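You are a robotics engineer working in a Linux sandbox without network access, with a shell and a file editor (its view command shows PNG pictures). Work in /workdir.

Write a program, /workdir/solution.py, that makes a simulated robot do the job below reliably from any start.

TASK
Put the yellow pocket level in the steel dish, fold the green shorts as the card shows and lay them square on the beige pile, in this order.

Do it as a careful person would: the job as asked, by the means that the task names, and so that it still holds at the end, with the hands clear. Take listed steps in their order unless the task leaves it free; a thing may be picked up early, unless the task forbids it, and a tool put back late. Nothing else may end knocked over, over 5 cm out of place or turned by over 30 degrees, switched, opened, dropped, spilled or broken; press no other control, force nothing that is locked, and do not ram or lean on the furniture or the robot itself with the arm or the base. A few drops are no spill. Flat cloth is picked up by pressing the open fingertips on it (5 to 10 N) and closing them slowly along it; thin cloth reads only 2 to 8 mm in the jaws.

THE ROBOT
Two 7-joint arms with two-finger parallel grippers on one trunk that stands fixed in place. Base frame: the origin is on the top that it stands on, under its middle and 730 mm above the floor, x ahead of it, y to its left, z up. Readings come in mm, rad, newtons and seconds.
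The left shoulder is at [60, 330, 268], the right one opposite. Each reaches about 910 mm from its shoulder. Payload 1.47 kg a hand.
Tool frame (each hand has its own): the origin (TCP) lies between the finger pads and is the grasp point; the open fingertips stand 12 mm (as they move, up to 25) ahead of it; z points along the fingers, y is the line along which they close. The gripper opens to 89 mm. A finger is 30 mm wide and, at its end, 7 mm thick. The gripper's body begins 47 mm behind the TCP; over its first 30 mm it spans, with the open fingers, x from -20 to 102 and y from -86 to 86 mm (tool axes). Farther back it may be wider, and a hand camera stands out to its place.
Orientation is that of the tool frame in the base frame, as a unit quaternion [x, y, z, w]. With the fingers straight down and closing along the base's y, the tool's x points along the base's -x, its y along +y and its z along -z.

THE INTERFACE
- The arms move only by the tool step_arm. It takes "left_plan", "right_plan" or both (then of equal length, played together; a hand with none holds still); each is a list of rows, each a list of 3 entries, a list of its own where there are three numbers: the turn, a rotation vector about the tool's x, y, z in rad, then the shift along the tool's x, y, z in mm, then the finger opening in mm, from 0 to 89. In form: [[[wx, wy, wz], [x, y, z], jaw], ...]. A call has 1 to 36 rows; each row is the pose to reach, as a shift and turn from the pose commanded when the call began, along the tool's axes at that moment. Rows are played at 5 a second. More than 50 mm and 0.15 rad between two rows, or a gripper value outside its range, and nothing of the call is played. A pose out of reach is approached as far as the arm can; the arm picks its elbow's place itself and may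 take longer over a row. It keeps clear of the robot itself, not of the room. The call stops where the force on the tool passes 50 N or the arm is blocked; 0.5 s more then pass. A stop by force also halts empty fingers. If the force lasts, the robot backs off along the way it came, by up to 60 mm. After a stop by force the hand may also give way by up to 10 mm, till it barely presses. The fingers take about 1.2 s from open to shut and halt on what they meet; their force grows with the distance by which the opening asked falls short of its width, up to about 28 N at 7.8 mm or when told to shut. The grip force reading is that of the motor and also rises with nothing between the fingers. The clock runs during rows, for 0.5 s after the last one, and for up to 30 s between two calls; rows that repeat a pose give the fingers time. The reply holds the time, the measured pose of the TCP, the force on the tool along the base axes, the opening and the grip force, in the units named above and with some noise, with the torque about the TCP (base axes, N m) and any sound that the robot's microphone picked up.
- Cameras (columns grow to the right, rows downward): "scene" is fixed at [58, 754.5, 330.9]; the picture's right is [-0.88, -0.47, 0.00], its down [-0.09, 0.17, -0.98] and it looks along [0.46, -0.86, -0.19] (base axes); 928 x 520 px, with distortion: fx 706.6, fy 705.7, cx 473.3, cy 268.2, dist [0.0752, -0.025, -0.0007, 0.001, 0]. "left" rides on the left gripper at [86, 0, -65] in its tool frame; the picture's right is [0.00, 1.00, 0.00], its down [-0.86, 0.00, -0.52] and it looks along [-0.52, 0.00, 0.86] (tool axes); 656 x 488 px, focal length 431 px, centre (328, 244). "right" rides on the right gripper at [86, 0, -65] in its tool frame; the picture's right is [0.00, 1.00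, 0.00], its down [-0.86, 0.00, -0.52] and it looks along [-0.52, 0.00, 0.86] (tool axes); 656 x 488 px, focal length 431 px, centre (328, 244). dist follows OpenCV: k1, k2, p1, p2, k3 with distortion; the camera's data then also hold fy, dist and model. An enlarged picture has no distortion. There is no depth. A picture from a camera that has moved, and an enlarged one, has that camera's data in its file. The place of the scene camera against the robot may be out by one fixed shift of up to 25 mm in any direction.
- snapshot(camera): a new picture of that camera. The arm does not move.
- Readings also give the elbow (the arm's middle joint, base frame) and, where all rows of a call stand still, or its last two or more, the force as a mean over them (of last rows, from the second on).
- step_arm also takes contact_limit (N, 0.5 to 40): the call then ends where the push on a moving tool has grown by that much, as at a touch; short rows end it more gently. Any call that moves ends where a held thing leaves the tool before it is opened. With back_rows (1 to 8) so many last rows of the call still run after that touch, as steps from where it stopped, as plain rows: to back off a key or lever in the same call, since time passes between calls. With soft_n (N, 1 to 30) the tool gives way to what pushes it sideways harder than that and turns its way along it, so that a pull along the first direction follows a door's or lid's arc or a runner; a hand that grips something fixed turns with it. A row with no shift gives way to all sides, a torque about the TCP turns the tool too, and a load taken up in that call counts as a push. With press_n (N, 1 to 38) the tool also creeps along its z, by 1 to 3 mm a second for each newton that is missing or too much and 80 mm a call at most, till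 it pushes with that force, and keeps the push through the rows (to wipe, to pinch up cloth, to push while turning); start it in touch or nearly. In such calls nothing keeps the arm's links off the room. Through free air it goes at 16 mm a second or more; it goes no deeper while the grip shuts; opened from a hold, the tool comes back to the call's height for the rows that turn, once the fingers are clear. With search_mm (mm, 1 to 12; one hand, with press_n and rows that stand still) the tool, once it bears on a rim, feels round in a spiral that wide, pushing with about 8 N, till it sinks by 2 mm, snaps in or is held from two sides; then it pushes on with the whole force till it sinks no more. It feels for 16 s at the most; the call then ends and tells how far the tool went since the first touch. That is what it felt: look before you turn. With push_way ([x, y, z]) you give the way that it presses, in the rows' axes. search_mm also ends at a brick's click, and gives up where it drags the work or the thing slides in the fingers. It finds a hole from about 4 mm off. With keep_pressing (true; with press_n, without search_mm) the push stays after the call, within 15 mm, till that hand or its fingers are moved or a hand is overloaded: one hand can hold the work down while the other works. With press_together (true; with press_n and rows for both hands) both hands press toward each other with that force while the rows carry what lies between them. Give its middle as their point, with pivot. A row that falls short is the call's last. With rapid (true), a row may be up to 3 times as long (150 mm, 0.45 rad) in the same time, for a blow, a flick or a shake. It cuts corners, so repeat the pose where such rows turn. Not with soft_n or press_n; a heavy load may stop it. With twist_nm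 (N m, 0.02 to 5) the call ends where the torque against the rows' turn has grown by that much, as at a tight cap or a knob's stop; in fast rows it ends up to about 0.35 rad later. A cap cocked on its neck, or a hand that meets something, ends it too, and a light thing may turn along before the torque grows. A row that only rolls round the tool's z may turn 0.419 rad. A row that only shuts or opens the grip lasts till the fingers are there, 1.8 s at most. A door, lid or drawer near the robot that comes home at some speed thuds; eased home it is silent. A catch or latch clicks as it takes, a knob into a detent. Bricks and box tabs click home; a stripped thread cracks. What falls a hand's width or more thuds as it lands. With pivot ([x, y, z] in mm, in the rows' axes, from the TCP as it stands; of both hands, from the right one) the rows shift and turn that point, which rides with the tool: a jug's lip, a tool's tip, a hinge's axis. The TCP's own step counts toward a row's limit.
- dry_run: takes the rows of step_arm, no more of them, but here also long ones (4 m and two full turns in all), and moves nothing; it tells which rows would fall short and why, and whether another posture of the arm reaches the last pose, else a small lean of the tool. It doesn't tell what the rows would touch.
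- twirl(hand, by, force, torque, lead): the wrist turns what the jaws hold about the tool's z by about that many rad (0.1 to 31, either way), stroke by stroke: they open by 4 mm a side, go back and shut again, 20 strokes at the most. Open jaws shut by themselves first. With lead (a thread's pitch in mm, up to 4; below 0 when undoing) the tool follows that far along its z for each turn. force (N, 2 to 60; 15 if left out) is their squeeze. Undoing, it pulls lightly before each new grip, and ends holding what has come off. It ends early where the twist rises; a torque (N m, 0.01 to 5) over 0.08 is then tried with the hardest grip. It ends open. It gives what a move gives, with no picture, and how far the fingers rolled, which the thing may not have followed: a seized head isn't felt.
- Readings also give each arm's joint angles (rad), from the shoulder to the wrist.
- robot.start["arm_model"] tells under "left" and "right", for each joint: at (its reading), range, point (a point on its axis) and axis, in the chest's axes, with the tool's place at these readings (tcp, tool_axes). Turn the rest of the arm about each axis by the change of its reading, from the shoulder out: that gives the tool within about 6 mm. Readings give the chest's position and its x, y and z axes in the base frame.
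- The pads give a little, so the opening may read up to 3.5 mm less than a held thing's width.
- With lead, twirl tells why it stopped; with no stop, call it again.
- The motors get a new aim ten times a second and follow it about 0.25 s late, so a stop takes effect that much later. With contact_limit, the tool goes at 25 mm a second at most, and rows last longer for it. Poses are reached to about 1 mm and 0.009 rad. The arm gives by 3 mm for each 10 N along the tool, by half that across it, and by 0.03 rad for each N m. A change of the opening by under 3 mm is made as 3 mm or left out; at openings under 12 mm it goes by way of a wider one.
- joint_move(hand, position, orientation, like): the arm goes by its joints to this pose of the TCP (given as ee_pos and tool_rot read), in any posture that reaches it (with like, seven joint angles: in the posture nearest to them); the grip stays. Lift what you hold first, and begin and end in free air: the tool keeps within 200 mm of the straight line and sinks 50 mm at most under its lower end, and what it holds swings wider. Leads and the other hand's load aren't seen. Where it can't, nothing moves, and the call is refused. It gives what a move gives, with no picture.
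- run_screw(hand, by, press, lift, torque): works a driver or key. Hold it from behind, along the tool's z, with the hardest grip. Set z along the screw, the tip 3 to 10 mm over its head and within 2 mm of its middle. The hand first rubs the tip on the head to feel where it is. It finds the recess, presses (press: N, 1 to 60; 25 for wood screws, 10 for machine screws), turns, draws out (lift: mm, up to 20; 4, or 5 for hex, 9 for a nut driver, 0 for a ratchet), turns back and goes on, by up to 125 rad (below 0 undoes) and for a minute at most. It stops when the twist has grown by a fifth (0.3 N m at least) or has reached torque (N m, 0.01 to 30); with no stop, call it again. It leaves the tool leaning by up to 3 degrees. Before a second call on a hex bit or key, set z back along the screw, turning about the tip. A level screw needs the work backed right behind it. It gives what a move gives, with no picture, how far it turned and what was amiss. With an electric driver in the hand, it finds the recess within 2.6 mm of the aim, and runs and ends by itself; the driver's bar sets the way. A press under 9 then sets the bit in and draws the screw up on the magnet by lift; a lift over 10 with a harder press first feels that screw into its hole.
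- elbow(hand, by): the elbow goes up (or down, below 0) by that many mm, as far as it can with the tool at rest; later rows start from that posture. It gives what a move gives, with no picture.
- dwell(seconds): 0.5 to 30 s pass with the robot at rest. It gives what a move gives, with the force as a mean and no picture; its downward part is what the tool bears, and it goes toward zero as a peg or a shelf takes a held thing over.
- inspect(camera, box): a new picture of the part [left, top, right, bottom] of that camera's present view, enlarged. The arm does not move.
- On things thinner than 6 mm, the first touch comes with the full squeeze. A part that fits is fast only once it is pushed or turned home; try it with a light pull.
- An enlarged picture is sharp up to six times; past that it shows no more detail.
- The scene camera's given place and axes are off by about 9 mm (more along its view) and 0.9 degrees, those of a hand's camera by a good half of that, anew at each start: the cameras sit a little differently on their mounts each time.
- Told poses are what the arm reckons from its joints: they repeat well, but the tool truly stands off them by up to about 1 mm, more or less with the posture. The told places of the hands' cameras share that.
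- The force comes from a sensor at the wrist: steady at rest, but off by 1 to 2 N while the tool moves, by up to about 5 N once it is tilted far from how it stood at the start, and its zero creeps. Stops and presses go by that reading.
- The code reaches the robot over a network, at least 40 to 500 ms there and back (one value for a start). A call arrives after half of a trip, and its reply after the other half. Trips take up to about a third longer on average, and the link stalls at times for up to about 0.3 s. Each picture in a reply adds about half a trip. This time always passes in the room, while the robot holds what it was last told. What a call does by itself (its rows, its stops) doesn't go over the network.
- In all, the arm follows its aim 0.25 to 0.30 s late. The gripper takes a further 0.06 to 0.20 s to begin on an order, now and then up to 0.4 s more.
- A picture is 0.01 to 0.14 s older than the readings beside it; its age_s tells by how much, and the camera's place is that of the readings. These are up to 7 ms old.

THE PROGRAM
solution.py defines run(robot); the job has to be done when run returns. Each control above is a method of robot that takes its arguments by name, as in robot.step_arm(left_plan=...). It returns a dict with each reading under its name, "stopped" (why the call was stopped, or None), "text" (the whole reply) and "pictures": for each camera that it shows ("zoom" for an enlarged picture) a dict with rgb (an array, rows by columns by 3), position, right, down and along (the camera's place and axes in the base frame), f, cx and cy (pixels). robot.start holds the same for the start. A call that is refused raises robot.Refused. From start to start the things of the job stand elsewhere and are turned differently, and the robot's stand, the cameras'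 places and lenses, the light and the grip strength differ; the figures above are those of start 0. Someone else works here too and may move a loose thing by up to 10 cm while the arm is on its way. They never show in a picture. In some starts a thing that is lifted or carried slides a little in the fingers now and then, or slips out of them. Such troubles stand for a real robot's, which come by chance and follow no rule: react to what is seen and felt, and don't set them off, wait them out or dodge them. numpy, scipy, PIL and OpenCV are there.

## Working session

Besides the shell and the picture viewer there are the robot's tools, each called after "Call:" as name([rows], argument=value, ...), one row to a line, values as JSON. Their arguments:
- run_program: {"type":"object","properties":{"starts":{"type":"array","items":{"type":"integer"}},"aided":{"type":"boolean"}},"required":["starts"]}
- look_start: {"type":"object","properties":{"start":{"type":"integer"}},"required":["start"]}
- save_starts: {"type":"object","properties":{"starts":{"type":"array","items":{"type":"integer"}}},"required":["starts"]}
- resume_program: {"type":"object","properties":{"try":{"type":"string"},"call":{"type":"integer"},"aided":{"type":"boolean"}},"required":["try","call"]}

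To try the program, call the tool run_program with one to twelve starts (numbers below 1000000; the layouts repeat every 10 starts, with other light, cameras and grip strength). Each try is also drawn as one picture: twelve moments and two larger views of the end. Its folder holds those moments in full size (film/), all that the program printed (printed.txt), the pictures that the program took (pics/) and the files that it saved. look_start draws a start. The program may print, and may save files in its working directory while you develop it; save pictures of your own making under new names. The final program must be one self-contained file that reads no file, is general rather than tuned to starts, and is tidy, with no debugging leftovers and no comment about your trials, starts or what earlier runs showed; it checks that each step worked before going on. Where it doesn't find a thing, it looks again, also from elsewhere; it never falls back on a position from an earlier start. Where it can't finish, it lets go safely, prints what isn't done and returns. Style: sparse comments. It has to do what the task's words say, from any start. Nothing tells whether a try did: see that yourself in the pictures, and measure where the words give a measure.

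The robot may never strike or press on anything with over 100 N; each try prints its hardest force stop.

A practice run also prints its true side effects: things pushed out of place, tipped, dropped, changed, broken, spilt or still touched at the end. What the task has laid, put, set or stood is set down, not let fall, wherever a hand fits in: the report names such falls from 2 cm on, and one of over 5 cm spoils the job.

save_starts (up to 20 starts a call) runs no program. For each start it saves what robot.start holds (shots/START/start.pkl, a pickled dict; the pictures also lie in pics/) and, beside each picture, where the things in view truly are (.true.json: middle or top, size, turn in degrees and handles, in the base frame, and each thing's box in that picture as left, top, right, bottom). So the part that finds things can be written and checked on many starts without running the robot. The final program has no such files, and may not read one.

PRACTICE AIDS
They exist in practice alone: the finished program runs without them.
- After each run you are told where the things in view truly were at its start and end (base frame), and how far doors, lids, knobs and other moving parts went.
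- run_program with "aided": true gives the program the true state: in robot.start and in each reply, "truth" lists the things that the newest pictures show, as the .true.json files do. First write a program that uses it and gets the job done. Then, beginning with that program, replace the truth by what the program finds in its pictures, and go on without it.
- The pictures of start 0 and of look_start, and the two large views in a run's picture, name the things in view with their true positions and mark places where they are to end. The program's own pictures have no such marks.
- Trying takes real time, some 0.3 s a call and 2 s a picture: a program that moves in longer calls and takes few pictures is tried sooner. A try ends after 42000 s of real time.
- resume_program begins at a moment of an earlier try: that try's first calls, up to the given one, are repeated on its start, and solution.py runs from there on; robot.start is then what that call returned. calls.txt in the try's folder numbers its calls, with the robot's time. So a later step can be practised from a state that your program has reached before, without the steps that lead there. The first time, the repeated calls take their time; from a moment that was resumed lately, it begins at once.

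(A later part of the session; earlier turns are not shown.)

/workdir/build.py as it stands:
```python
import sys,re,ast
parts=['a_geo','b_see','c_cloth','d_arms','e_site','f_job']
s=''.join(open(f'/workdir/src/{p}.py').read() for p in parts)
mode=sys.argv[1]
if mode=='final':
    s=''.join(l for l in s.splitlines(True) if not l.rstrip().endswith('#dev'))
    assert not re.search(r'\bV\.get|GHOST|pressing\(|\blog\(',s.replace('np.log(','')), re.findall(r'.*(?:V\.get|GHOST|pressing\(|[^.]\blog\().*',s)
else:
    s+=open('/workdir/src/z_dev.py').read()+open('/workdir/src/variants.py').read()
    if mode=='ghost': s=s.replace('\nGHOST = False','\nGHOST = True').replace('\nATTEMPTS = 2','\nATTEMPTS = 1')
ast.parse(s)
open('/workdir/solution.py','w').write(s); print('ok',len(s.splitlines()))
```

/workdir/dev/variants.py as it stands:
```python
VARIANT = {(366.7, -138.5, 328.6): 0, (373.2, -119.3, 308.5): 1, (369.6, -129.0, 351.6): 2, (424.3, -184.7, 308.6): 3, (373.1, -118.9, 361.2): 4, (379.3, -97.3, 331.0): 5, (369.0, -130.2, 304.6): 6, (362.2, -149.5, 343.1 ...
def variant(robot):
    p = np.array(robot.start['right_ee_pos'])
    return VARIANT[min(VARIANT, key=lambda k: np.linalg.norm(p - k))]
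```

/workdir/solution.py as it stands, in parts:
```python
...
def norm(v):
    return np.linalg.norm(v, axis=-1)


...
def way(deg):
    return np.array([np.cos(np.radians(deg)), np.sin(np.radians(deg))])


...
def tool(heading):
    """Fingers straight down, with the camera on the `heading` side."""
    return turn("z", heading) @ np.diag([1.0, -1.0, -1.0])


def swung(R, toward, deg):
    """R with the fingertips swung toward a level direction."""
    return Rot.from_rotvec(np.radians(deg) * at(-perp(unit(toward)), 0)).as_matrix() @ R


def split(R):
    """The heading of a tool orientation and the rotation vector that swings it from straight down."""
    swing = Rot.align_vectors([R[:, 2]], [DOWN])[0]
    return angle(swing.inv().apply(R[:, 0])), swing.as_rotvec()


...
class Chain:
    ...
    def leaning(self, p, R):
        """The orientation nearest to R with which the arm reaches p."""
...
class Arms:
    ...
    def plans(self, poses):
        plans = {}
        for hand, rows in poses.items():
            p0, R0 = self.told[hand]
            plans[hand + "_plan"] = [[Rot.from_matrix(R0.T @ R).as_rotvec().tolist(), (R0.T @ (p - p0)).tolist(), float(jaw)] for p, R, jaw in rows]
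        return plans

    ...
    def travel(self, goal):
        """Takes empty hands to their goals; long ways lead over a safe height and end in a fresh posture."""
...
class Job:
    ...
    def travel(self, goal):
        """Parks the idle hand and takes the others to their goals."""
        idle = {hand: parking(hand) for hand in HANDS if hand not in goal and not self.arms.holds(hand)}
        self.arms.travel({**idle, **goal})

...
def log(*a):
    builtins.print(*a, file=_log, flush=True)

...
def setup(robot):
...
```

```bash
cd /workdir; cat src/z_dev.py src/variants.py; cat dev/mkvar.py; cat tmp/v27.py; ls dev tmp; ls runs/029_start149 runs/029_start149/film; cat runs/029_start149/log.txt | tail -50
```

```text
# ---- development overlay
import time, builtins, traceback
np.set_printoptions(precision=1, suppress=True, linewidth=220)
GHOST = False
ATTEMPTS = 2
LIMIT = 5200
V = {}
T0 = time.time()
_log = open("log.txt", "w")
STATE = {"n": 0, "ghost": None, "truth": None, "slid": False}

def log(*a):
    builtins.print(*a, file=_log, flush=True)

def fs(f):
    return "None" if f is None else "(%.0f,%.0f,%.1f)" % (*f.origin, f.yaw)

def note(job, tag):
    A = job.arms
    log("  ", tag, "t=%.1f real=%.0f" % (A.last["time_s"], time.time() - T0), *["| %s %s g%.1f F%s" % (h[0], A.measured(h)[0].round().astype(int).tolist(), A.gap(h), A.force(h).round(1).tolist()) for h in HANDS if A.jaw[h] < 88 or tag == "touch" and A.pos(h)[2] < 100])

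def tr(job, *names):
    for t in STATE["truth"] or []:
        if any(n in t["name"] for n in names):
            log("      T", t["name"][:12], *["%s=%s" % (k, str(t[k]).replace(".0", "").replace(" ", "")) for k in ("centre", "top", "yaw", "own_corners", "top_z", "lies_open") if k in t])

def _look(self, hand):
    r = self.robot.snapshot(camera=hand)
    STATE["truth"] = r.get("truth")
    return View(r["pictures"][hand], self.camera_shift[hand])
Arms.look = _look

def keep(job, tag, outline, *marks, z=6):
    STATE["n"] += 1
    v = job.view
    c = v.on_level(np.array([v.c]), z)[0]
    half, mm = (260, 0.8) if tag == "F" else (360, 1.1)
    s = np.arange(half, -half, -mm)
    U, W = np.meshgrid(s, s, indexing="ij")
    px = v.pixel(np.dstack([c[0] + U, c[1] + W, np.full_like(U, z)])).astype(np.float32)
    im = cv2.remap(v.rgb, px[..., 0], px[..., 1], cv2.INTER_LINEAR)[:, :, ::-1].copy()
    for m, col in zip(marks, ((255, 80, 0), (0, 0, 255))):
        cv2.polylines(im, [((half - (m - c))[:, ::-1] / mm).round().astype(np.int32)], True, col, 1)
    cv2.imwrite("k%02d%s.png" % (STATE["n"], tag), im)
    log("== k%02d%s t=%.1f real=%.0f area %.0f" % (STATE["n"], tag, job.arms.last["time_s"], time.time() - T0, area(outline)))
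    tr(job, "green", *(["beige"] if tag == "F" else []))
    if time.time() - T0 > LIMIT and tag in "AHT":
        raise Trouble("time limit")

def glance(job):
    if not GHOST:
        STATE["truth"] = job.arms.robot.snapshot(camera="scene").get("truth"); tr(job, "green")

def pressing(press):
    return {} if GHOST else {"press_n": press}

def ghost_floor(arms, hand):
    return 125 if GHOST and STATE.get("cloth") else -99

def ghost(job, kind, frame, side=1):
    if not GHOST: return
    P = {"T": [(0, -side * 130), (90, side * 30), (90, side * 300), (-90, side * 300), (-90, side * 30)],
         "B": [(20, side * 260), (-150, side * 240), (-320, side * 158), (-230, -side * 30), (-100, -side * 60), (-100, -side * 240), (20, -side * 260)],
         "H": [(445, 175), (220, 235), (0, 180), (0, -180), (220, -235), (445, -175)],
         "C": [(25, 178), (-200, 240), (-410, 245), (-435, 35), (-230, 0), (-435, -35), (-410, -245), (-200, -240), (25, -178)],
         "D": [(-240, 20), (-250, -250), (0, -232), (250, -160), (250, 20)], "F": FOLDED}[kind]
    P = resampled(frame.out(np.array(P, float)))
    STATE["ghost"] = P if area(P) > 0 else P[::-1]

def ghost_outline(job, outline):
    STATE["cloth"] = True
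    return STATE["ghost"] if GHOST and STATE["ghost"] is not None else outline

def ghost_hems(hems, after=False):
    return np.array([[-455., 8 if after else 35], [-450, -8 if after else -35]]) if GHOST else hems

def side_look(job, frame):
    """A low look at the pile from the right, by the right hand."""
    c = frame.out([130, -150])
    eye = np.array([330., c[1] - 470, 190])
    along = unit(at(c, 50) - eye); top = unit([0, 0, 1] - along * along[2])
    R = np.array([top, np.cross(along, top), along]).T @ turn("y", CAMERA_TILT)
    return eye - R @ CAMERA_AT, R

def experiments(job, frame, outline, grip):
    site, A = job.site, job.arms
    z = PILE_TOP + 12
    glance(job)
    def pose(spot, h, heading, jaw, toward=90, tilt=0):
        R = swung(tool(frame.yaw + heading), way(frame.yaw + toward), tilt)
        return {"left": (at(frame.out(spot), PILE_TOP + h) - fingertips(jaw) * R[:, 2], R, jaw)}
    for kind in V.get("after", ""):
        job.hover({"left": Grip(frame.out([200, -100]), frame.yaw, 20)}, 140)
        if kind == "w":
            h = V.get("wh", 18)
            log("SWEEP", h)
            A.go(pose([240, -25], 70, 0, 16, 90, 20)); A.go(pose([240, -25], h, 0, 16, 90, 20), pose([240, -120], h, 0, 16, 90, 20), step=18)
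            note(job, "mid")
            A.go(pose([238, -225], h, 0, 16, 90, 20), pose([238, -225], 70, 0, 16, 90, 20), step=18); glance(job)
        if kind == "p":
            for spot, heading, jaw in (([243, -165], 0, 30), ([12, -210], 0, 60), ([14, -70], 0, 70), ([246, -40], 0, 40)):
                log("PAT", spot)
                A.go(pose(spot, 70, heading, jaw)); A.go(pose(spot, 25, heading, jaw), pose(spot, V.get("ph", 12), heading, jaw), hold=2)
                note(job, "pat"); A.go(pose(spot, 70, heading, jaw)); glance(job)
        frame, outline = job.folded_pose(frame, z)

def setup(robot):
    V.update(variant(robot))
    log("variant", V)
    if GHOST:
        Arms.holds = lambda self, hand: self.jaw[hand] == 0
    inner = Job.fold
    def fold(self):
        try: return inner(self)
        except (Trouble, robot.Refused) as e: log("END", e); raise
        except Exception: log(traceback.format_exc()); raise
    Job.fold = fold

VARIANT = {(68.0, -730.6, 360.7, 461.6, -33.5, 257.0): {'deep': 62, 'after': 'wp'}, (444.6, -128.1, 284.8, 396.7, 238.9, 313.8): {'deep': 75, 'after': 'pw', 'winset': 32}, (457.7, -202.8, 268.1, 361.2, 151.7, 332.8): {'deep': 50, 'after': 'wp'}, (418.7, -195.2, 268.2, 372.9, 119.2, 314.4): {'deep': 62, 'rel': 'tilt', 'after': 'pw', 'winset': 32}, (355.8, -163.5, 363.2, 410.2, 214.5, 271.1): {'deep': 62, 'high': 90, 'after': 'wp'}, (416.2, -201.1, 259.5, 351.4, 172.3, 334.5): {'deep': 75, 'rel': 'tilt', 'h': 14, 'after': 'pw'}, (442.4, -136.2, 284.9, 412.1, 210.1, 312.9): {'deep': 62, 'h': 8, 'after': 'wp', 'winset': 32}, (418.5, -197.1, 272.3, 444.8, 128.0, 290.0): {'deep': 50, 'rel': 'tilt', 'after': 'pw'}, (401.0, -408.4, 301.4, 501.6, -11.7, 320.2): {'deep': 62, 'tilt': 25, 'iron': 21, 'after': 'wp', 'winset': 32}, (395.1, -241.0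, 340.7, 450.8, 104.6, 264.5): {'deep': 75, 'high': 90, 'after': 'pw'}, (434.5, -160.1, 268.9, 369.3, 128.9, 359.1): {'deep': 62, 'h': 14, 'after': 'wp', 'wh': 14}, (378.2, -104.3, 326.4, 397.2, 237.1, 310.3): {'deep': 55, 'high': 90, 'rel': 'tilt', 'after': 'pw', 'winset': 32}}
def variant(robot):
    p = np.r_[robot.start['right_ee_pos'], robot.start['left_ee_pos']]
    k = min(VARIANT, key=lambda k: np.linalg.norm(p - k))
    return VARIANT[k] if np.linalg.norm(p - k) < 3 else {}
import pickle, numpy as np
def make(table):
    d={}
    for s,v in table.items():
        st=pickle.load(open(f'/workdir/shots/{s}/start.pkl','rb'))
        d[tuple(np.round(list(st['right_ee_pos'])+list(st['left_ee_pos']),1).tolist())]=v
    K=np.array(list(d)); D=np.linalg.norm(K[:,None]-K,axis=-1)+np.eye(len(K))*1e3
    print('closest',D.min(), len(d))
    open('/workdir/src/variants.py','w').write("\nVARIANT = %r\ndef variant(robot):\n    p = np.r_[robot.start['right_ee_pos'], robot.start['left_ee_pos']]\n    k = min(VARIANT, key=lambda k: np.linalg.norm(p - k))\n    return VARIANT[k] if np.linalg.norm(p - k) < 3 else {}\n"%d)
import sys; sys.path.insert(0,'/workdir/dev'); from mkvar import make
make({140:dict(deep=62,after='wp'),141:dict(deep=75,after='pw',winset=32),142:dict(deep=50,after='wp'),143:dict(deep=62,rel='tilt',after='pw',winset=32),
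144:dict(deep=62,high=90,after='wp'),145:dict(deep=75,rel='tilt',h=14,after='pw'),146:dict(deep=62,h=8,after='wp',winset=32),147:dict(deep=50,rel='tilt',after='pw'),
148:dict(deep=62,tilt=25,iron=21,after='wp',winset=32),149:dict(deep=75,high=90,after='pw'),153:dict(deep=62,h=14,after='wp',wh=14),154:dict(deep=55,high=90,rel='tilt',after='pw',winset=32)})
dev:
base0.py
base1.py
base2.py
calib.py
col.py
devlib.py
e1.py
e10.py
e2.py
e3.py
e4.py
e5.py
e6.py
e7.py
e8.py
e9.py
last_e5_solution.py
lay.py
lib9.py
mk.sh
mkvar.py
model.py
mont.py
ortho.py
reach.py
scn.py
tcal.py
v1.py
variants.py
vis0.py

tmp:
B.png
C.png
a.png
b.png
b0.png
b1.png
b2.png
c.png
card.py
d.png
e1.py
e27.py
e28.py
ed.py
f.png
g.py
ik.py
ik2.py
ik3.py
log.txt
m0.png
m1.png
o.py
p.py
plan.py
plan2.py
q.py
r.py
rm.py
sites.pkl
t1.py
t10.py
t2.py
t3.py
t4.py
t5.py
v27.py
runs/029_start149:
calls.txt
film
film.png
k01A.png
k02T.png
k03B.png
k04H.png
k05C.png
k06D.png
k07F.png
k08F.png
k09A.png
log.txt
pics
printed.txt
solution.py

runs/029_start149/film:
00_0s.png
01_29s.png
02_47s.png
03_72s.png
04_99s.png
05_121s.png
06_148s.png
07_180s.png
08_205s.png
09_242s.png
10_284s.png
11_332s.png
   touch t=218.1 real=3793 | l [162, -95, 28] g20.1 F[-1.3, 1.7, 5.7]
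   stroked t=220.1 real=3845 | l [166, -44, 28] g20.1 F[-0.9, -1.7, 4.2]
   q ('l', [67, -24, 4, 143, 2, 61, 63])
   hems [-450.   46. -446.   32.]
   q ('l', [67, -14, 6, 151, 2, 43, 64]) ('r', [27, 23, 0, 105, 0, 52, -147])
   touch t=233.6 real=3937 | l [166, 0, 23] g62.3 F[-1.6, 1.6, 7.0] | r [558, -80, 27] g47.9 F[-2.1, 0.1, 7.1]
   pinched t=238.6 real=4109 | l [167, -2, 27] g4.2 F[-0.2, 1.1, 8.7] | r [559, -79, 28] g10.3 F[-0.9, -0.2, 7.9]
   place [455. -45.] -48 cost 28.9
   carried t=242.1 real=4248 | l [207, 8, 376] g3.4 F[0.8, -1.2, -2.2] | r [480, -298, 316] g4.9 F[-1.6, 2.4, -0.9]
      T green work s centre=[337,-132,216] own_corners=[[170,63,115],[146,15,114],[466,-295,112],[496,-273,144]] top_z=367 lies_open=0.14
   carried t=244.7 real=4333 | l [58, -126, 341] g3.4 F[1.6, -2.1, -2.4] | r [330, -432, 262] g4.9 F[-2.1, 2.9, -0.8]
   carried t=248.3 real=4466 | l [318, 107, 34] g4.2 F[-1.7, -1.9, 6.6] | r [593, -198, 35] g5.3 F[-2.4, -1.8, 11.0]
   q ('r', [54, -34, 2, 109, -24, 87, 53])
== k06D t=260.4 real=4597 area 111892
      T green work s centre=[383,-111,10] own_corners=[[166,15,1],[123,-21,16],[479,-321,35],[497,-306,11]] top_z=45 lies_open=0.48
leg on leg (627,-212,-51.2) length 471 width 266 area 111892 [-190.3    0.8 -243.7   -0.5 -266.    -1.5 -273.7  -11.9]
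   q ('l', [42, 16, 0, 115, 0, 49, 81]) ('r', [38, -26, 2, 161, 1, 45, 0])
   touch t=271.0 real=4671 | l [440, -21, 22] g75.6 F[-0.9, 0.5, 2.0] | r [285, -143, 24] g76.0 F[0.0, 0.5, 3.0]
   touch t=272.4 real=4716 | l [440, -21, 20] g76.8 F[-1.3, 1.5, 8.4] | r [286, -143, 22] g76.8 F[-1.2, 0.6, 6.6]
   pinched t=278.8 real=5018 | l [441, -23, 29] g8.4 F[-1.2, 0.2, 10.4] | r [287, -141, 33] g8.4 F[0.3, 1.8, 9.3]
   place [185.9 142.8] 11 cost 2.6
   carried t=283.6 real=5258 | l [486, 171, 304] g7.2 F[-0.5, -1.1, -1.4] | r [522, -25, 305] g7.6 F[0.4, 1.6, -0.9]
      T green work s centre=[500,68,189] own_corners=[[527,-50,105],[488,-85,123],[535,4,56],[494,27,52]] top_z=313 lies_open=08
   carried t=287.1 real=5410 | l [215, 119, 41] g7.2 F[0.9, -2.1, 1.1] | r [252, -79, 43] g8.0 F[1.1, 2.9, 2.2]
   q ('l', [-67, -46, -2, 118, 28, 95, -63])
   pile miss 1.5
   q ('l', [67, -28, 2, 114, -28, 83, 69])
== k07F t=303.2 real=5542 area 71726
      T green work s centre=[314,32,11] own_corners=[[413,-83,22],[358,-110,4],[464,-3,34],[461,19,12]] top_z=42 lies_open=0.3
folded (180,153,9.8) miss 4.9 own [19.9 21.5] pile (152,639,9.6) [502.6 497. ] offset [ -52.9 -483.9] box [-0.3  2.8  0.3 -2.8] on pile [ -52.9 -481.   -52.6 -486.7]
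   drag [179.8 153.5] 9.8 grip [121. -45.] bend 0.00 yaws [9.8 9.8 9.8 9.8 9.8] for 9.6
   q ('l', [38, -20, 1, 156, 1, 44, 48])
   touch t=309.7 real=5603 | l [306, 133, 18] g85.5 F[-4.8, 4.0, 13.7]
   scoop shift [-0.3 -0.6 -1.8]
   !! stopped in row 5 (left hand): the force on the tool passed its limit at 61 N (the readings are from after the stop); the commanded pose is now the measured one
   scooped t=311.3 real=5661 | l [311, 132, 28] g44.5 F[-0.9, -2.4, 4.9]
   dragged t=318.7 real=5990 | l [277, 613, 67] g8.7 F[-0.7, -1.6, -0.2]
      T green work s centre=[283,430,37] own_corners=[[231,209,18],[181,222,11],[423,436,66],[432,438,41]] top_z=70 lies_open=0.32
   let go t=322.8 real=6132 | l [259, 716, 117] g66.1 F[-0.7, 0.1, -0.4]
   q ('l', [-72, -49, 0, 125, 30, 92, -67])
== k08F t=326.4 real=6230 area 70885
      T green work s centre=[283,430,37] own_corners=[[232,209,18],[181,222,11],[418,440,70],[432,439,43]] top_z=71 lies_open=0.32
      T folded beige centre=[306,510,24] yaw=-81
folded (191,584,-9.5) miss 19.6 own [52.1 48.7] pile (152,639,9.6) [139.7 110.4] offset [ 29.2 -60.8] box [  0.4 -46.1  -0.4  46.1] on pile [ -62.9 -121.6  -11.4  -46.1]
TROUBLE the folded shorts are out of shape
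   q ('l', [-58, -45, 0, 98, 25, 113, -44])
== k09A t=329.3 real=6300 area 82794
      T green work s centre=[283,430,37] own_corners=[[232,209,18],[181,222,11],[418,440,70],[432,439,43]] top_z=71 lies_open=0.32
TROUBLE time limit
END the shorts are not folded neatly on the pile
```

```bash
cd /workdir; cat dev/mont.py dev/scn.py; python3 dev/mont.py 3 620 runs/029_start149/k05C.png runs/029_start149/k06D.png runs/029_start149/k07F.png runs/029_start140/k0*F.png | tail -3; ls runs/029_start14[0148] runs/029_start153
```

```text
import sys,cv2,numpy as np,os
def mont(files,out,cols=3,w=656):
    ims=[]
    for f in files:
        i=cv2.imread(f) if f!='-' else np.zeros((100,100,3),np.uint8)
        i=cv2.resize(i,(w,int(i.shape[0]*w/i.shape[1])),interpolation=cv2.INTER_AREA)
        p=f.split('/')
        cv2.putText(i,(p[1].replace('start','') if len(p)>2 else '')+' '+p[-1][:-4],(4,14),0,0.5,(0,0,255),2)
        ims.append(i)
    h=max(i.shape[0] for i in ims)
    ims=[cv2.copyMakeBorder(i,0,h-i.shape[0],0,0,0) for i in ims]
    while len(ims)%cols: ims.append(np.zeros_like(ims[0]))
    cv2.imwrite(out,np.vstack([np.hstack(ims[k:k+cols]) for k in range(0,len(ims),cols)]))
if __name__=='__main__':
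    mont(sys.argv[3:],'/workdir/tmp/a.png',int(sys.argv[1]),int(sys.argv[2]))
import cv2,json,numpy as np,sys,glob,re
def crop(f,c,half=260,W=600,H=420):
    j=json.load(open(f[:-4]+'.json')); im=cv2.imread(f)
    R=np.array([j['right'],j['down'],j['along']]); q=R@(np.array(c,float)-j['position'])
    u,v=q[:2]/q[2]*j['f']+[j['cx'],j['cy']]; k=W/2/(half*j['f']/q[2])
    o=cv2.warpAffine(im,np.array([[k,0,W/2-u*k],[0,k,H/2-v*k]]),(W,H),flags=cv2.INTER_CUBIC)
    cv2.putText(o,f.split('/')[1][-3:]+' '+f.split('/')[-1][:3],(3,15),0,0.6,(0,0,255),2); return o
def sheet(ims,cols):
    ims=ims+[np.zeros_like(ims[0])]*(-len(ims)%cols)
    cv2.imwrite('/workdir/tmp/a.png',np.vstack([np.hstack(ims[i:i+cols]) for i in range(0,len(ims),cols)]))
PILE={0:(345,255),1:(227,604),2:(326,499),3:(355,509),4:(202,598),5:(355,545),6:(182,597),7:(310,507),8:(369,318),9:(306,510)}
def at_time(run,t):
    best=None
    for l in open(run+'/calls.txt'):
        m=l.split()
        if len(m)>3 and m[3]=='snapshot' and float(m[1])>=t-0.05 and glob.glob(run+'/pics/%03d_scene.png'%int(m[0])): return run+'/pics/%03d_scene.png'%int(m[0])
runs/029_start140:
calls.txt
film
film.png
k01A.png
k02T.png
k03B.png
k04H.png
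k05C.png
k06D.png
k07F.png
k08F.png
k09F.png
k10A.png
log.txt
pics
printed.txt
solution.py

runs/029_start141:
calls.txt
film
film.png
k01A.png
k02T.png
k03B.png
k04T.png
k05B.png
k06H.png
k07C.png
k08C.png
k09C.png
k10C.png
k11D.png
k12F.png
k13F.png
k14A.png
log.txt
pics
printed.txt
solution.py

runs/029_start144:
calls.txt
film
film.png
k01A.png
k02T.png
k03B.png
k04H.png
k05C.png
k06D.png
k07F.png
k08F.png
k09A.png
log.txt
pics
printed.txt
solution.py

runs/029_start148:
calls.txt
film
film.png
k01A.png
k02T.png
k03B.png
k04H.png
k05C.png
k06D.png
k07F.png
k08F.png
k09F.png
k10A.png
log.txt
pics
printed.txt
solution.py

runs/029_start153:
calls.txt
film
film.png
k01A.png
k02T.png
k03B.png
k04H.png
k05C.png
k06D.png
k07F.png
k08F.png
k09F.png
k10F.png
log.txt
pics
printed.txt
solution.py
```

View /workdir/tmp/a.png

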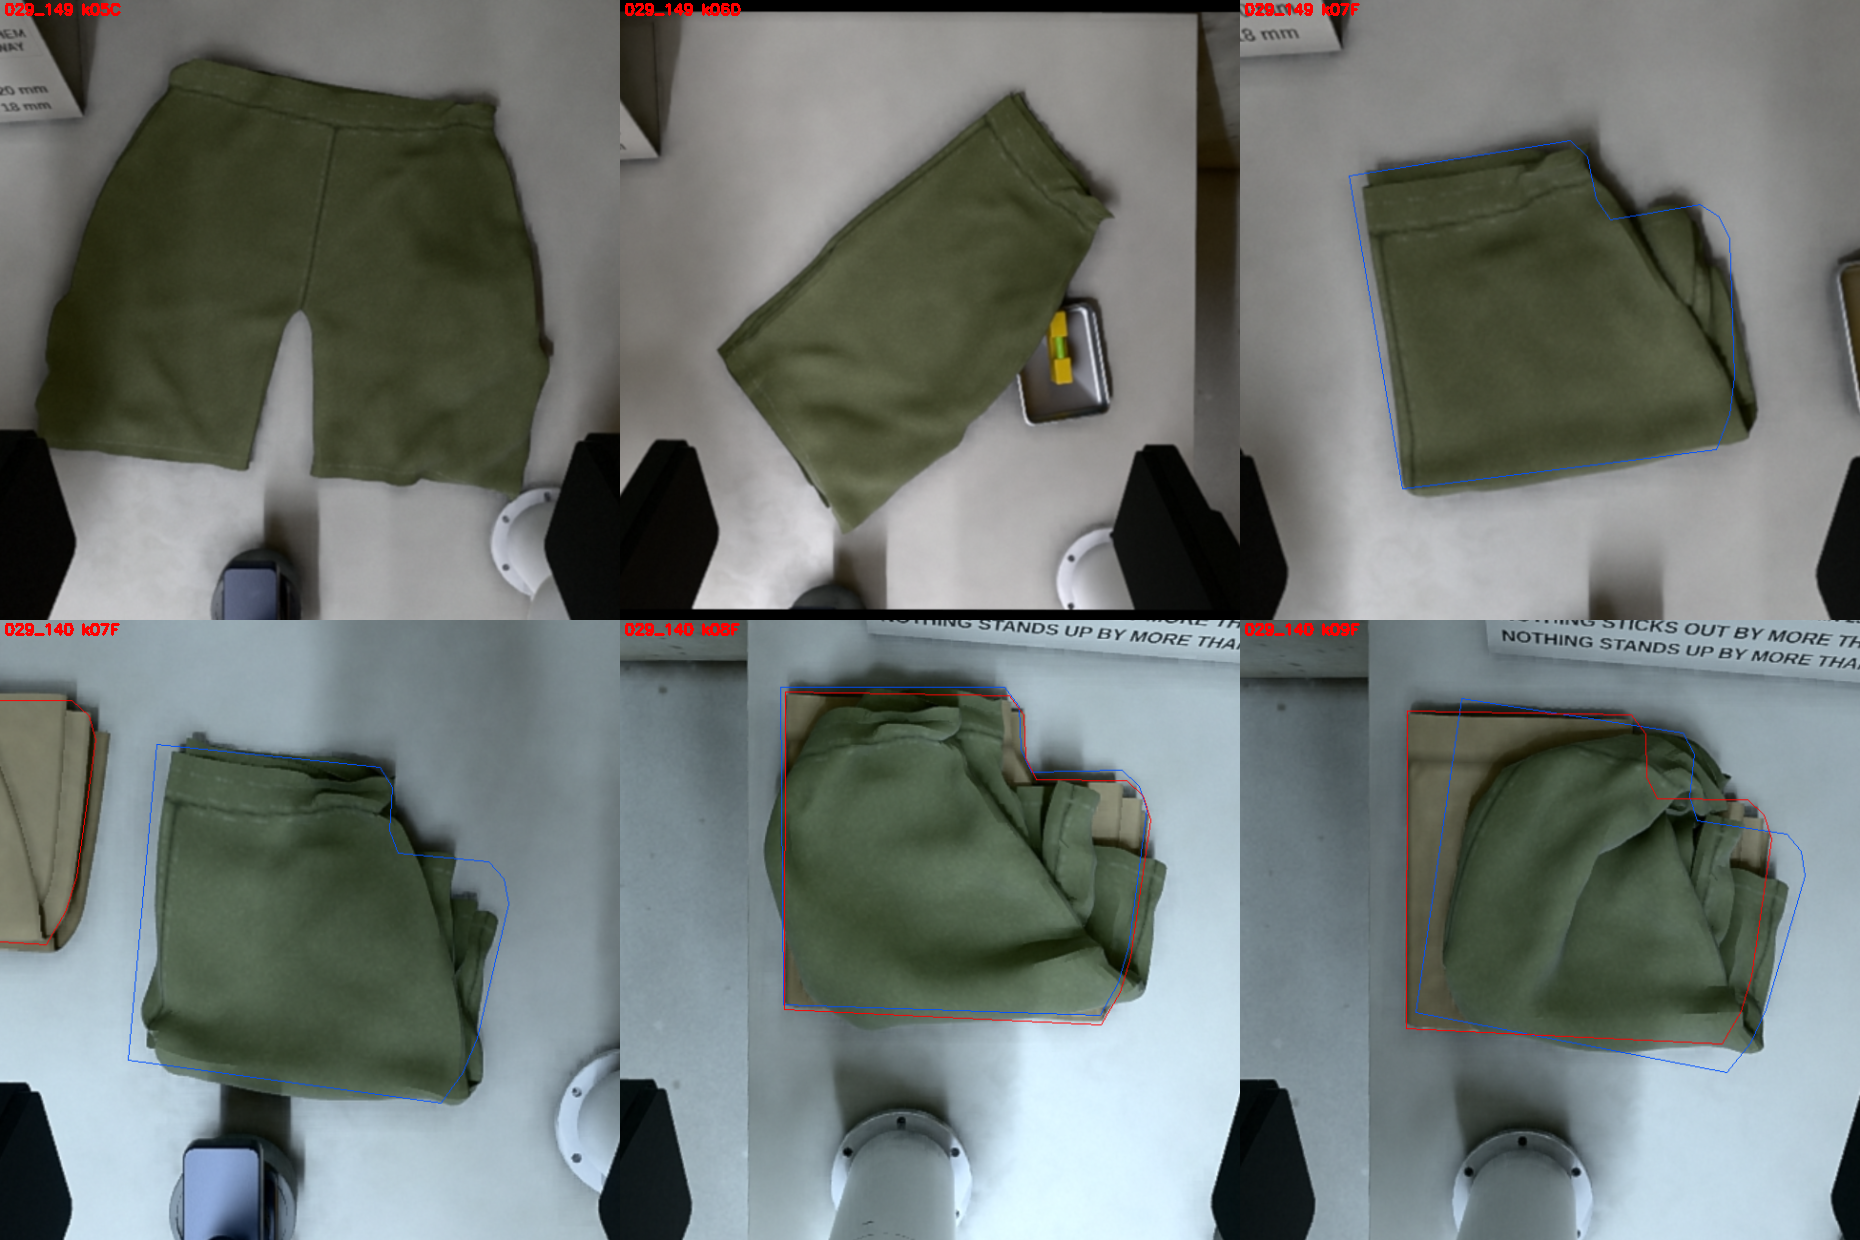

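View /workdir/start0/pics/000_scene.png

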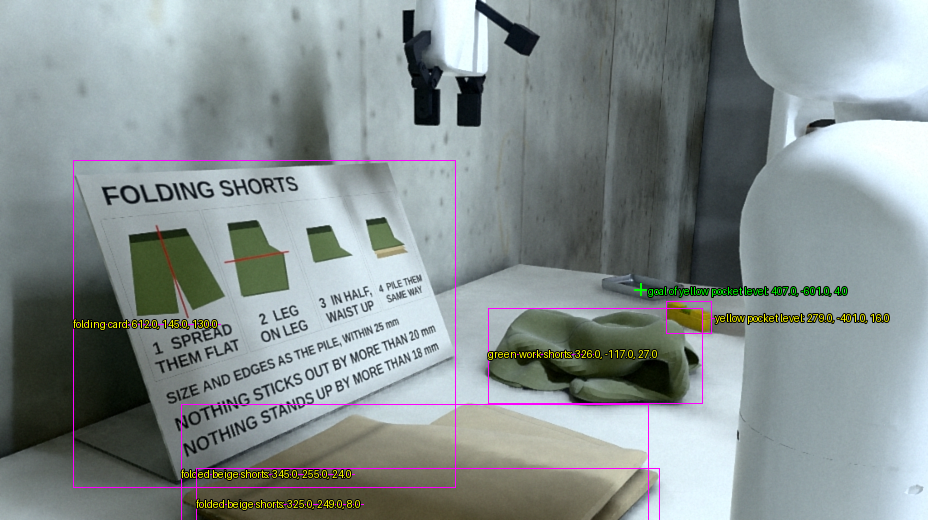

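```bash
cd /workdir; python3 dev/mont.py 4 470 runs/029_start144/k06D.png runs/029_start144/k07F.png runs/029_start144/k08F.png runs/029_start148/k07F.png runs/029_start148/k08F.png runs/029_start153/k07F.png runs/029_start153/k08F.png runs/029_start142/k0*F.png runs/029_start147/k*F.png; tail -32 runs/029_start144/log.txt | cut -c1-220; grep -n "" runs/029_start144/calls.txt | tail -36 | cut -c1-150
```

```text
   touch t=246.5 real=4260 | l [331, 230, 21] g77.1 F[0.0, 2.2, 8.0] | r [326, 43, 21] g76.8 F[-0.1, -0.9, 7.1]
   pinched t=251.5 real=4509 | l [333, 229, 30] g8.4 F[1.0, -0.2, 9.1] | r [326, 46, 31] g8.4 F[-0.5, 1.1, 10.0]
   place [130.6 193.9] 7 cost 5.8
   carried t=255.7 real=4683 | l [432, 200, 305] g8.1 F[0.6, 0.3, -1.3] | r [452, 16, 304] g6.7 F[-0.2, 0.3, -1.3]
      T green work s centre=[442,103,185] own_corners=[[428,9,92],[412,-16,117],[484,32,52],[440,59,46]] top_z=313 lies_open=09
   carried t=258.7 real=4803 | l [157, 166, 42] g8.1 F[1.4, -0.3, 1.2] | r [179, -19, 41] g6.7 F[1.1, 0.8, 2.7]
   q ('l', [-94, -33, -3, 108, 30, 106, -89])
   pile miss 1.1
   q ('l', [86, -38, -2, 118, -32, 95, 80])
== k07F t=274.4 real=4938 area 69670
      T green work s centre=[255,82,14] own_corners=[[322,-15,15],[318,-31,3],[412,26,21],[396,53,8]] top_z=44 lies_open=0.29
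folded (133,213,4.4) miss 9.4 own [19.4 27.3] pile (21,684,24.1) [516.5 575.8] offset [ -90.5 -476.4] box [ -6.1  10.    6.1 -10. ] on pile [-165.9 -486.  -118.8 -497.7]
   drag [133.4 212.6] 4.4 grip [131.9 -45. ] bend -0.08 yaws [ 4.4  8.6 11.5 18.9 24. ] for 24.1
   q ('l', [34, -36, 1, 168, 1, 49, 39])
   touch t=280.0 real=4999 | l [268, 186, 22] g72.5 F[-4.0, 5.9, 15.5]
   scoop shift [ 0.2 -0.9 -0.6]
   !! stopped in row 8 (left hand): the force on the tool passed its limit at 68 N (the readings are from after the stop); the commanded pose is now the measured one
   scooped t=282.0 real=5071 | l [271, 171, 30] g21.2 F[-0.2, -1.0, 3.5]
   dragged t=289.1 real=5409 | l [158, 697, 80] g10.4 F[-0.4, -0.9, 0.5]
      T green work s centre=[187,582,51] own_corners=[[283,525,57],[218,353,10],[346,610,54],[328,623,37]] top_z=90 lies_open=0.27
   let go t=292.8 real=5542 | l [117, 787, 121] g65.5 F[0.0, 0.4, -0.1]
   q ('l', [-95, -34, -3, 115, 30, 102, -91])
== k08F t=297.2 real=5556 area 65796
      T green work s centre=[183,597,49] own_corners=[[285,544,62],[202,360,7],[331,648,67],[325,644,38]] top_z=83 lies_open=0.28
      T folded beige centre=[202,598,24] yaw=-67
folded (55,679,16.1) miss 19.5 own [52.  84.4] pile (21,684,24.1) [77.2 69.5] offset [ 28.6 -19. ] box [ -2.7 -40.3   2.7  40.3] on pile [-12.2 -63.3  14.6   5.8]
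TROUBLE the folded shorts are out of shape
   q ('l', [-92, -26, -6, 87, 33, 118, -82])
== k09A t=299.4 real=5563 area 73274
      T green work s centre=[183,597,49] own_corners=[[285,544,62],[202,360,7],[331,648,67],[325,644,38]] top_z=83 lies_open=0.28
TROUBLE time limit
END the shorts are not folded neatly on the pile
143:143 239.3 s joint_move
144:144 241.8 s joint_move
145:145 243.1 s step_arm
146:146 243.2 s dry_run
147:147 244.2 s step_arm
148:148 245.4 s step_arm
149:149 246.5 s step_arm
150:150 251.5 s step_arm
151:151 252.1 s dry_run
152:152 255.7 s step_arm
153:153 255.7 s snapshot
154:154 258.7 s step_arm
155:155 260.7 s step_arm
156:156 262.1 s step_arm
157:157 264.6 s joint_move
158:158 269.9 s joint_move
159:159 269.9 s snapshot
160:160 274.4 s joint_move
161:161 274.4 s snapshot
162:162 276.4 s joint_move
163:163 277.6 s step_arm
164:164 277.6 s dry_run
165:165 278.8 s step_arm
166:166 280.0 s step_arm
167:167 282.0 s step_arm
168:168 289.1 s step_arm
169:169 289.1 s snapshot
170:170 292.8 s step_arm
171:171 294.1 s step_arm
172:172 297.2 s joint_move
173:173 297.3 s snapshot
174:174 298.2 s step_arm
175:175 299.4 s step_arm
176:176 299.4 s snapshot
177:177 300.3 s step_arm
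178:178 301.1 s step_arm
```

View /workdir/tmp/a.png

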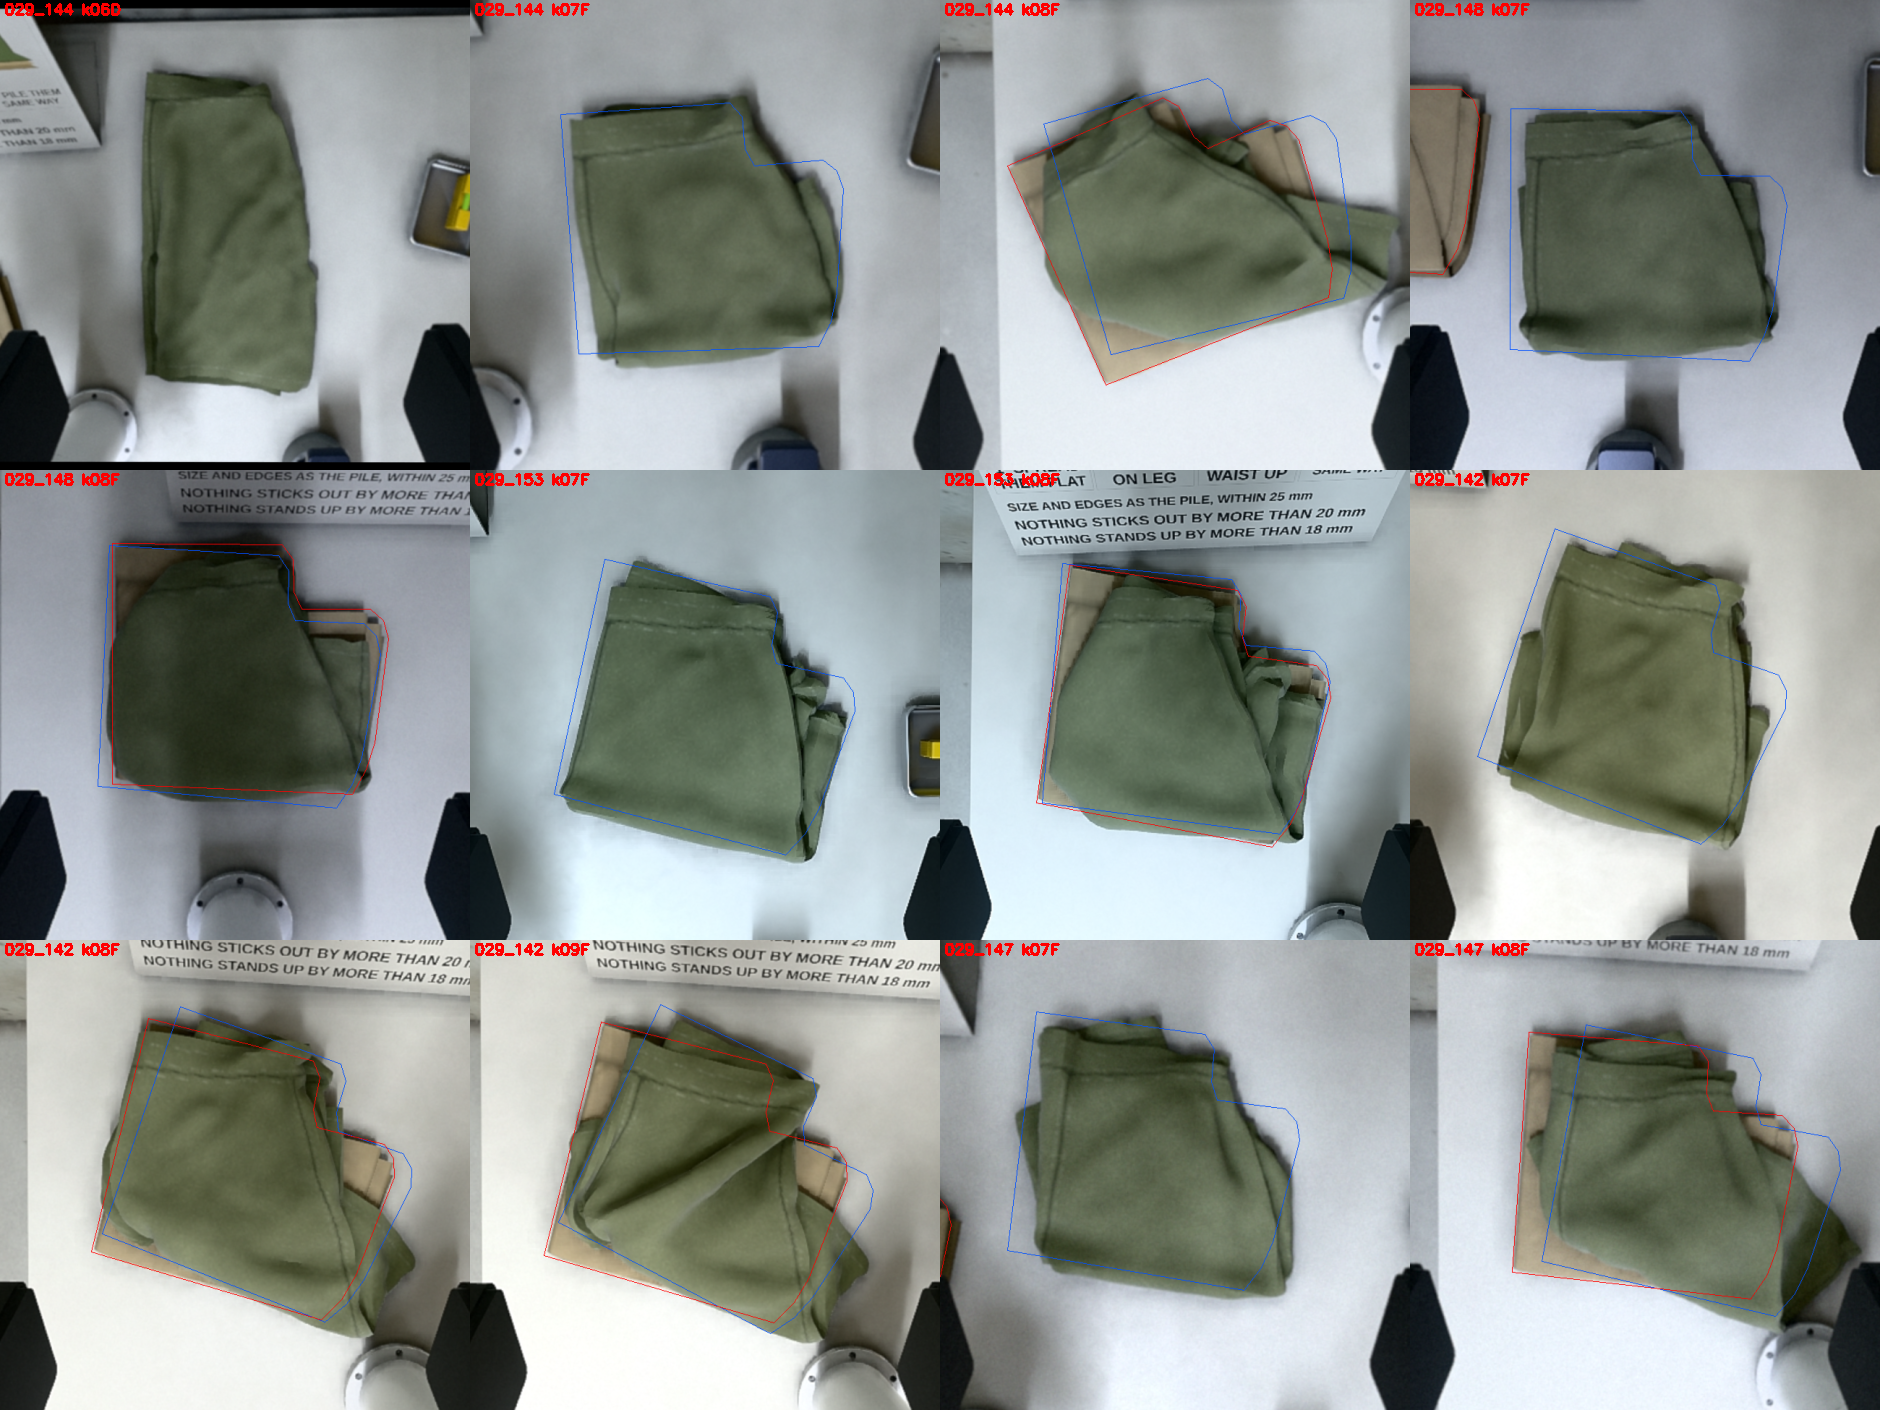

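```bash
cd /workdir; cat > tmp/e30.py <<'EOF'

def run(robot):
    setup(robot)
    job = Job(robot); A = job.arms
    def R_of(yaw, lean, toward):
        return swung(tool(yaw + 90), way(yaw + toward), lean)
    job.travel({"left": (np.array([430., 380, 350]), tool(90), 10), "right": (np.array([450., 170, 350]), tool(90), 10)})
    shown = 0
    for toward in (90, 125):
      for lean in (0, 15, 30, 45):
        log("toward", toward, "lean", lean)
        for y in (440, 390, 340, 290, 240, 190):
            line = ""
            for x in (150, 175, 200, 225, 250, 275, 300):
                rows = {"left": [], "right": []}
                for dx, z, k in ((200, 330, 0.7), (100, 200, 1), (0, 76, 1)):
                    pl = np.array([x + dx - 10., y + 205, z]); pr = np.array([x + dx + 0., y, z])
                    rows["left"].append((pl, A.chain["left"].leaning(pl, tool(90)), 10))
                    rows["right"].append((pr, A.chain["right"].leaning(pr, R_of(0, lean, toward)), 10))
                text = robot.dry_run(**A.plans(rows))["text"]
                bad = "short" in text
                mm = re.findall(r"by (\d+)", text)
                line += " %5s" % ("ok" if not bad else ("L" if "left" in text.split("short")[0] else "") + ("c" if "clear" in text or "itself" in text else "r") + (mm[0] if mm else ""))
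                if bad and shown < 6 and x == 200: log(text[:500]); shown += 1
            log(y, line, "  lean now %.0f" % np.degrees(norm(split(rows["right"][-1][1])[1])))
import re
EOF
python3 build.py dev && cat tmp/e30.py >> solution.py
```

```text
ok 1515
```

Call:
run_program(starts=[9])

```text
start 9: the program ran to its end; ended at 54 s after 339 calls; force stops 0; side effects: none; picture: runs/030_start9/film.png
truly, at the start (base frame, mm): yellow pocket level middle [61.0, -172.0, 16.0], turned 145.0 degrees; steel dish top [313.0, -265.0, 4.0], turned -80.0 degrees; green work shorts middle [316.0, 119.0, 27.0], its own corners (two of the hem, then the upper outer ends) [[280.0, 135.0, 1.0], [277.0, 29.0, 1.0], [454.0, 106.0, 2.0], [337.0, 194.0, 1.0]], the middle of its top edge [381.0, 239.0, 1.0], 24% lying open; steel dish middle [313.0, -265.0, 10.0], turned -80.0 degrees; folding card middle [616.0, 419.0, 130.0], turned -86.0 degrees
truly, at the end (base frame, mm): yellow pocket level middle [61.0, -172.0, 16.0], turned 145.0 degrees; steel dish top [313.0, -265.0, 4.0], turned -80.0 degrees; green work shorts middle [316.0, 119.0, 27.0], its own corners (two of the hem, then the upper outer ends) [[280.0, 135.0, 1.0], [277.0, 29.0, 1.0], [454.0, 106.0, 2.0], [337.0, 194.0, 1.0]], the middle of its top edge [381.0, 239.0, 1.0], 24% lying open; folding card middle [616.0, 419.0, 130.0], turned -86.0 degrees; folded beige shorts middle [306.0, 510.0, 24.0], turned -81.0 degrees; folded beige shorts middle [291.0, 500.0, 8.0], turned -83.0 degrees
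```

```bash
cd /workdir; cat runs/030*/log.txt
```

```text
variant {}
   q ('l', [-8, -20, 0, 117, 0, 83, 83]) ('r', [52, 35, 1, 49, 0, 93, -38])
toward 90 lean 0
440   Lc51   c10    ok    ok    ok   r20   r48   lean now 25
390   Lc31  Lr11    ok    ok    ok    ok    ok   lean now 13
340    c63   c25    ok    ok    ok    ok    ok   lean now 1
290     ok    c7    ok    ok    ok    ok    ok   lean now 0
240     ok    ok    ok    ok    ok    ok    ok   lean now 0
190   Lc11    ok    ok    ok    ok    ok    ok   lean now 0
toward 90 lean 15
440   Lc31  Lr21    ok    ok    ok    ok    ok   lean now 26
390     ok   c20    ok    ok    ok    ok    ok   lean now 15
340    c63   c25    ok    ok    ok    ok    ok   lean now 15
290    c31    ok    ok    ok    ok    ok    ok   lean now 15
240     ok    ok    ok    ok    ok    ok    ok   lean now 15
190   Lc11    ok    ok    ok    ok    ok    ok   lean now 15
toward 90 lean 30
440   Lc51  Lr11    ok    ok    ok    ok    ok   lean now 30
390   Lc31   c12    ok    ok    ok    ok    ok   lean now 30
340    c62   c24    ok    ok    ok    ok    ok   lean now 30
290    c11    ok    ok    ok    ok    ok    ok   lean now 30
240     ok    ok    ok    ok    ok    ok    ok   lean now 30
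190   Lc11    ok    ok    ok    ok    ok    ok   lean now 30
toward 90 lean 45
440     ok   c11    ok    ok    ok    ok    ok   lean now 45
390    c57   c17    ok    ok    ok    ok    ok   lean now 45
340    c60   c20    ok    ok    ok    ok    ok   lean now 45
290    c14    ok    ok    ok    ok    ok    ok   lean now 45
240     ok    ok    ok    ok    ok    ok    ok   lean now 45
190   Lc11    ok    ok    ok    ok    ok    ok   lean now 45
toward 125 lean 0
440   Lc51   c10    ok    ok    ok   r20   r48   lean now 25
390   Lc31  Lr11    ok    ok    ok    ok    ok   lean now 13
340    c63   c25    ok    ok    ok    ok    ok   lean now 1
290     ok    c7    ok    ok    ok    ok    ok   lean now 0
240     ok    ok    ok    ok    ok    ok    ok   lean now 0
190   Lc11    ok    ok    ok    ok    ok    ok   lean now 0
toward 125 lean 15
440   Lr11    ok    ok    ok    ok    ok   r18   lean now 29
390    c31    ok    ok    ok    ok    ok    ok   lean now 18
340    c52   c14    ok    ok    ok    ok    ok   lean now 15
290    c20    ok    ok    ok    ok    ok    ok   lean now 15
240     ok    ok    ok    ok    ok    ok    ok   lean now 15
190   Lc11    ok    ok    ok    ok    ok    ok   lean now 15
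toward 125 lean 30
440     ok    ok    ok    ok    ok    ok   r16   lean now 37
390    c30    ok    ok    ok    ok    ok    ok   lean now 30
340    c40    ok    ok    ok    ok    ok    ok   lean now 30
290    c16    ok    ok    ok    ok    ok    ok   lean now 30
240     ok    ok    ok    ok    ok    ok    ok   lean now 30
190   Lc11    ok    ok    ok    ok    ok    ok   lean now 30
toward 125 lean 45
440     ok    ok    ok    ok    ok    r9   r30   lean now 48
390    c25    ok    ok    ok    ok    ok    ok   lean now 45
340    c26    ok    ok    ok    ok    ok    ok   lean now 45
290    c17    ok    ok    ok    ok    ok    ok   lean now 45
240     ok    ok    ok    ok    ok    ok    ok   lean now 45
190   Lc11    ok    ok    ok    ok    ok    ok   lean now 45
```

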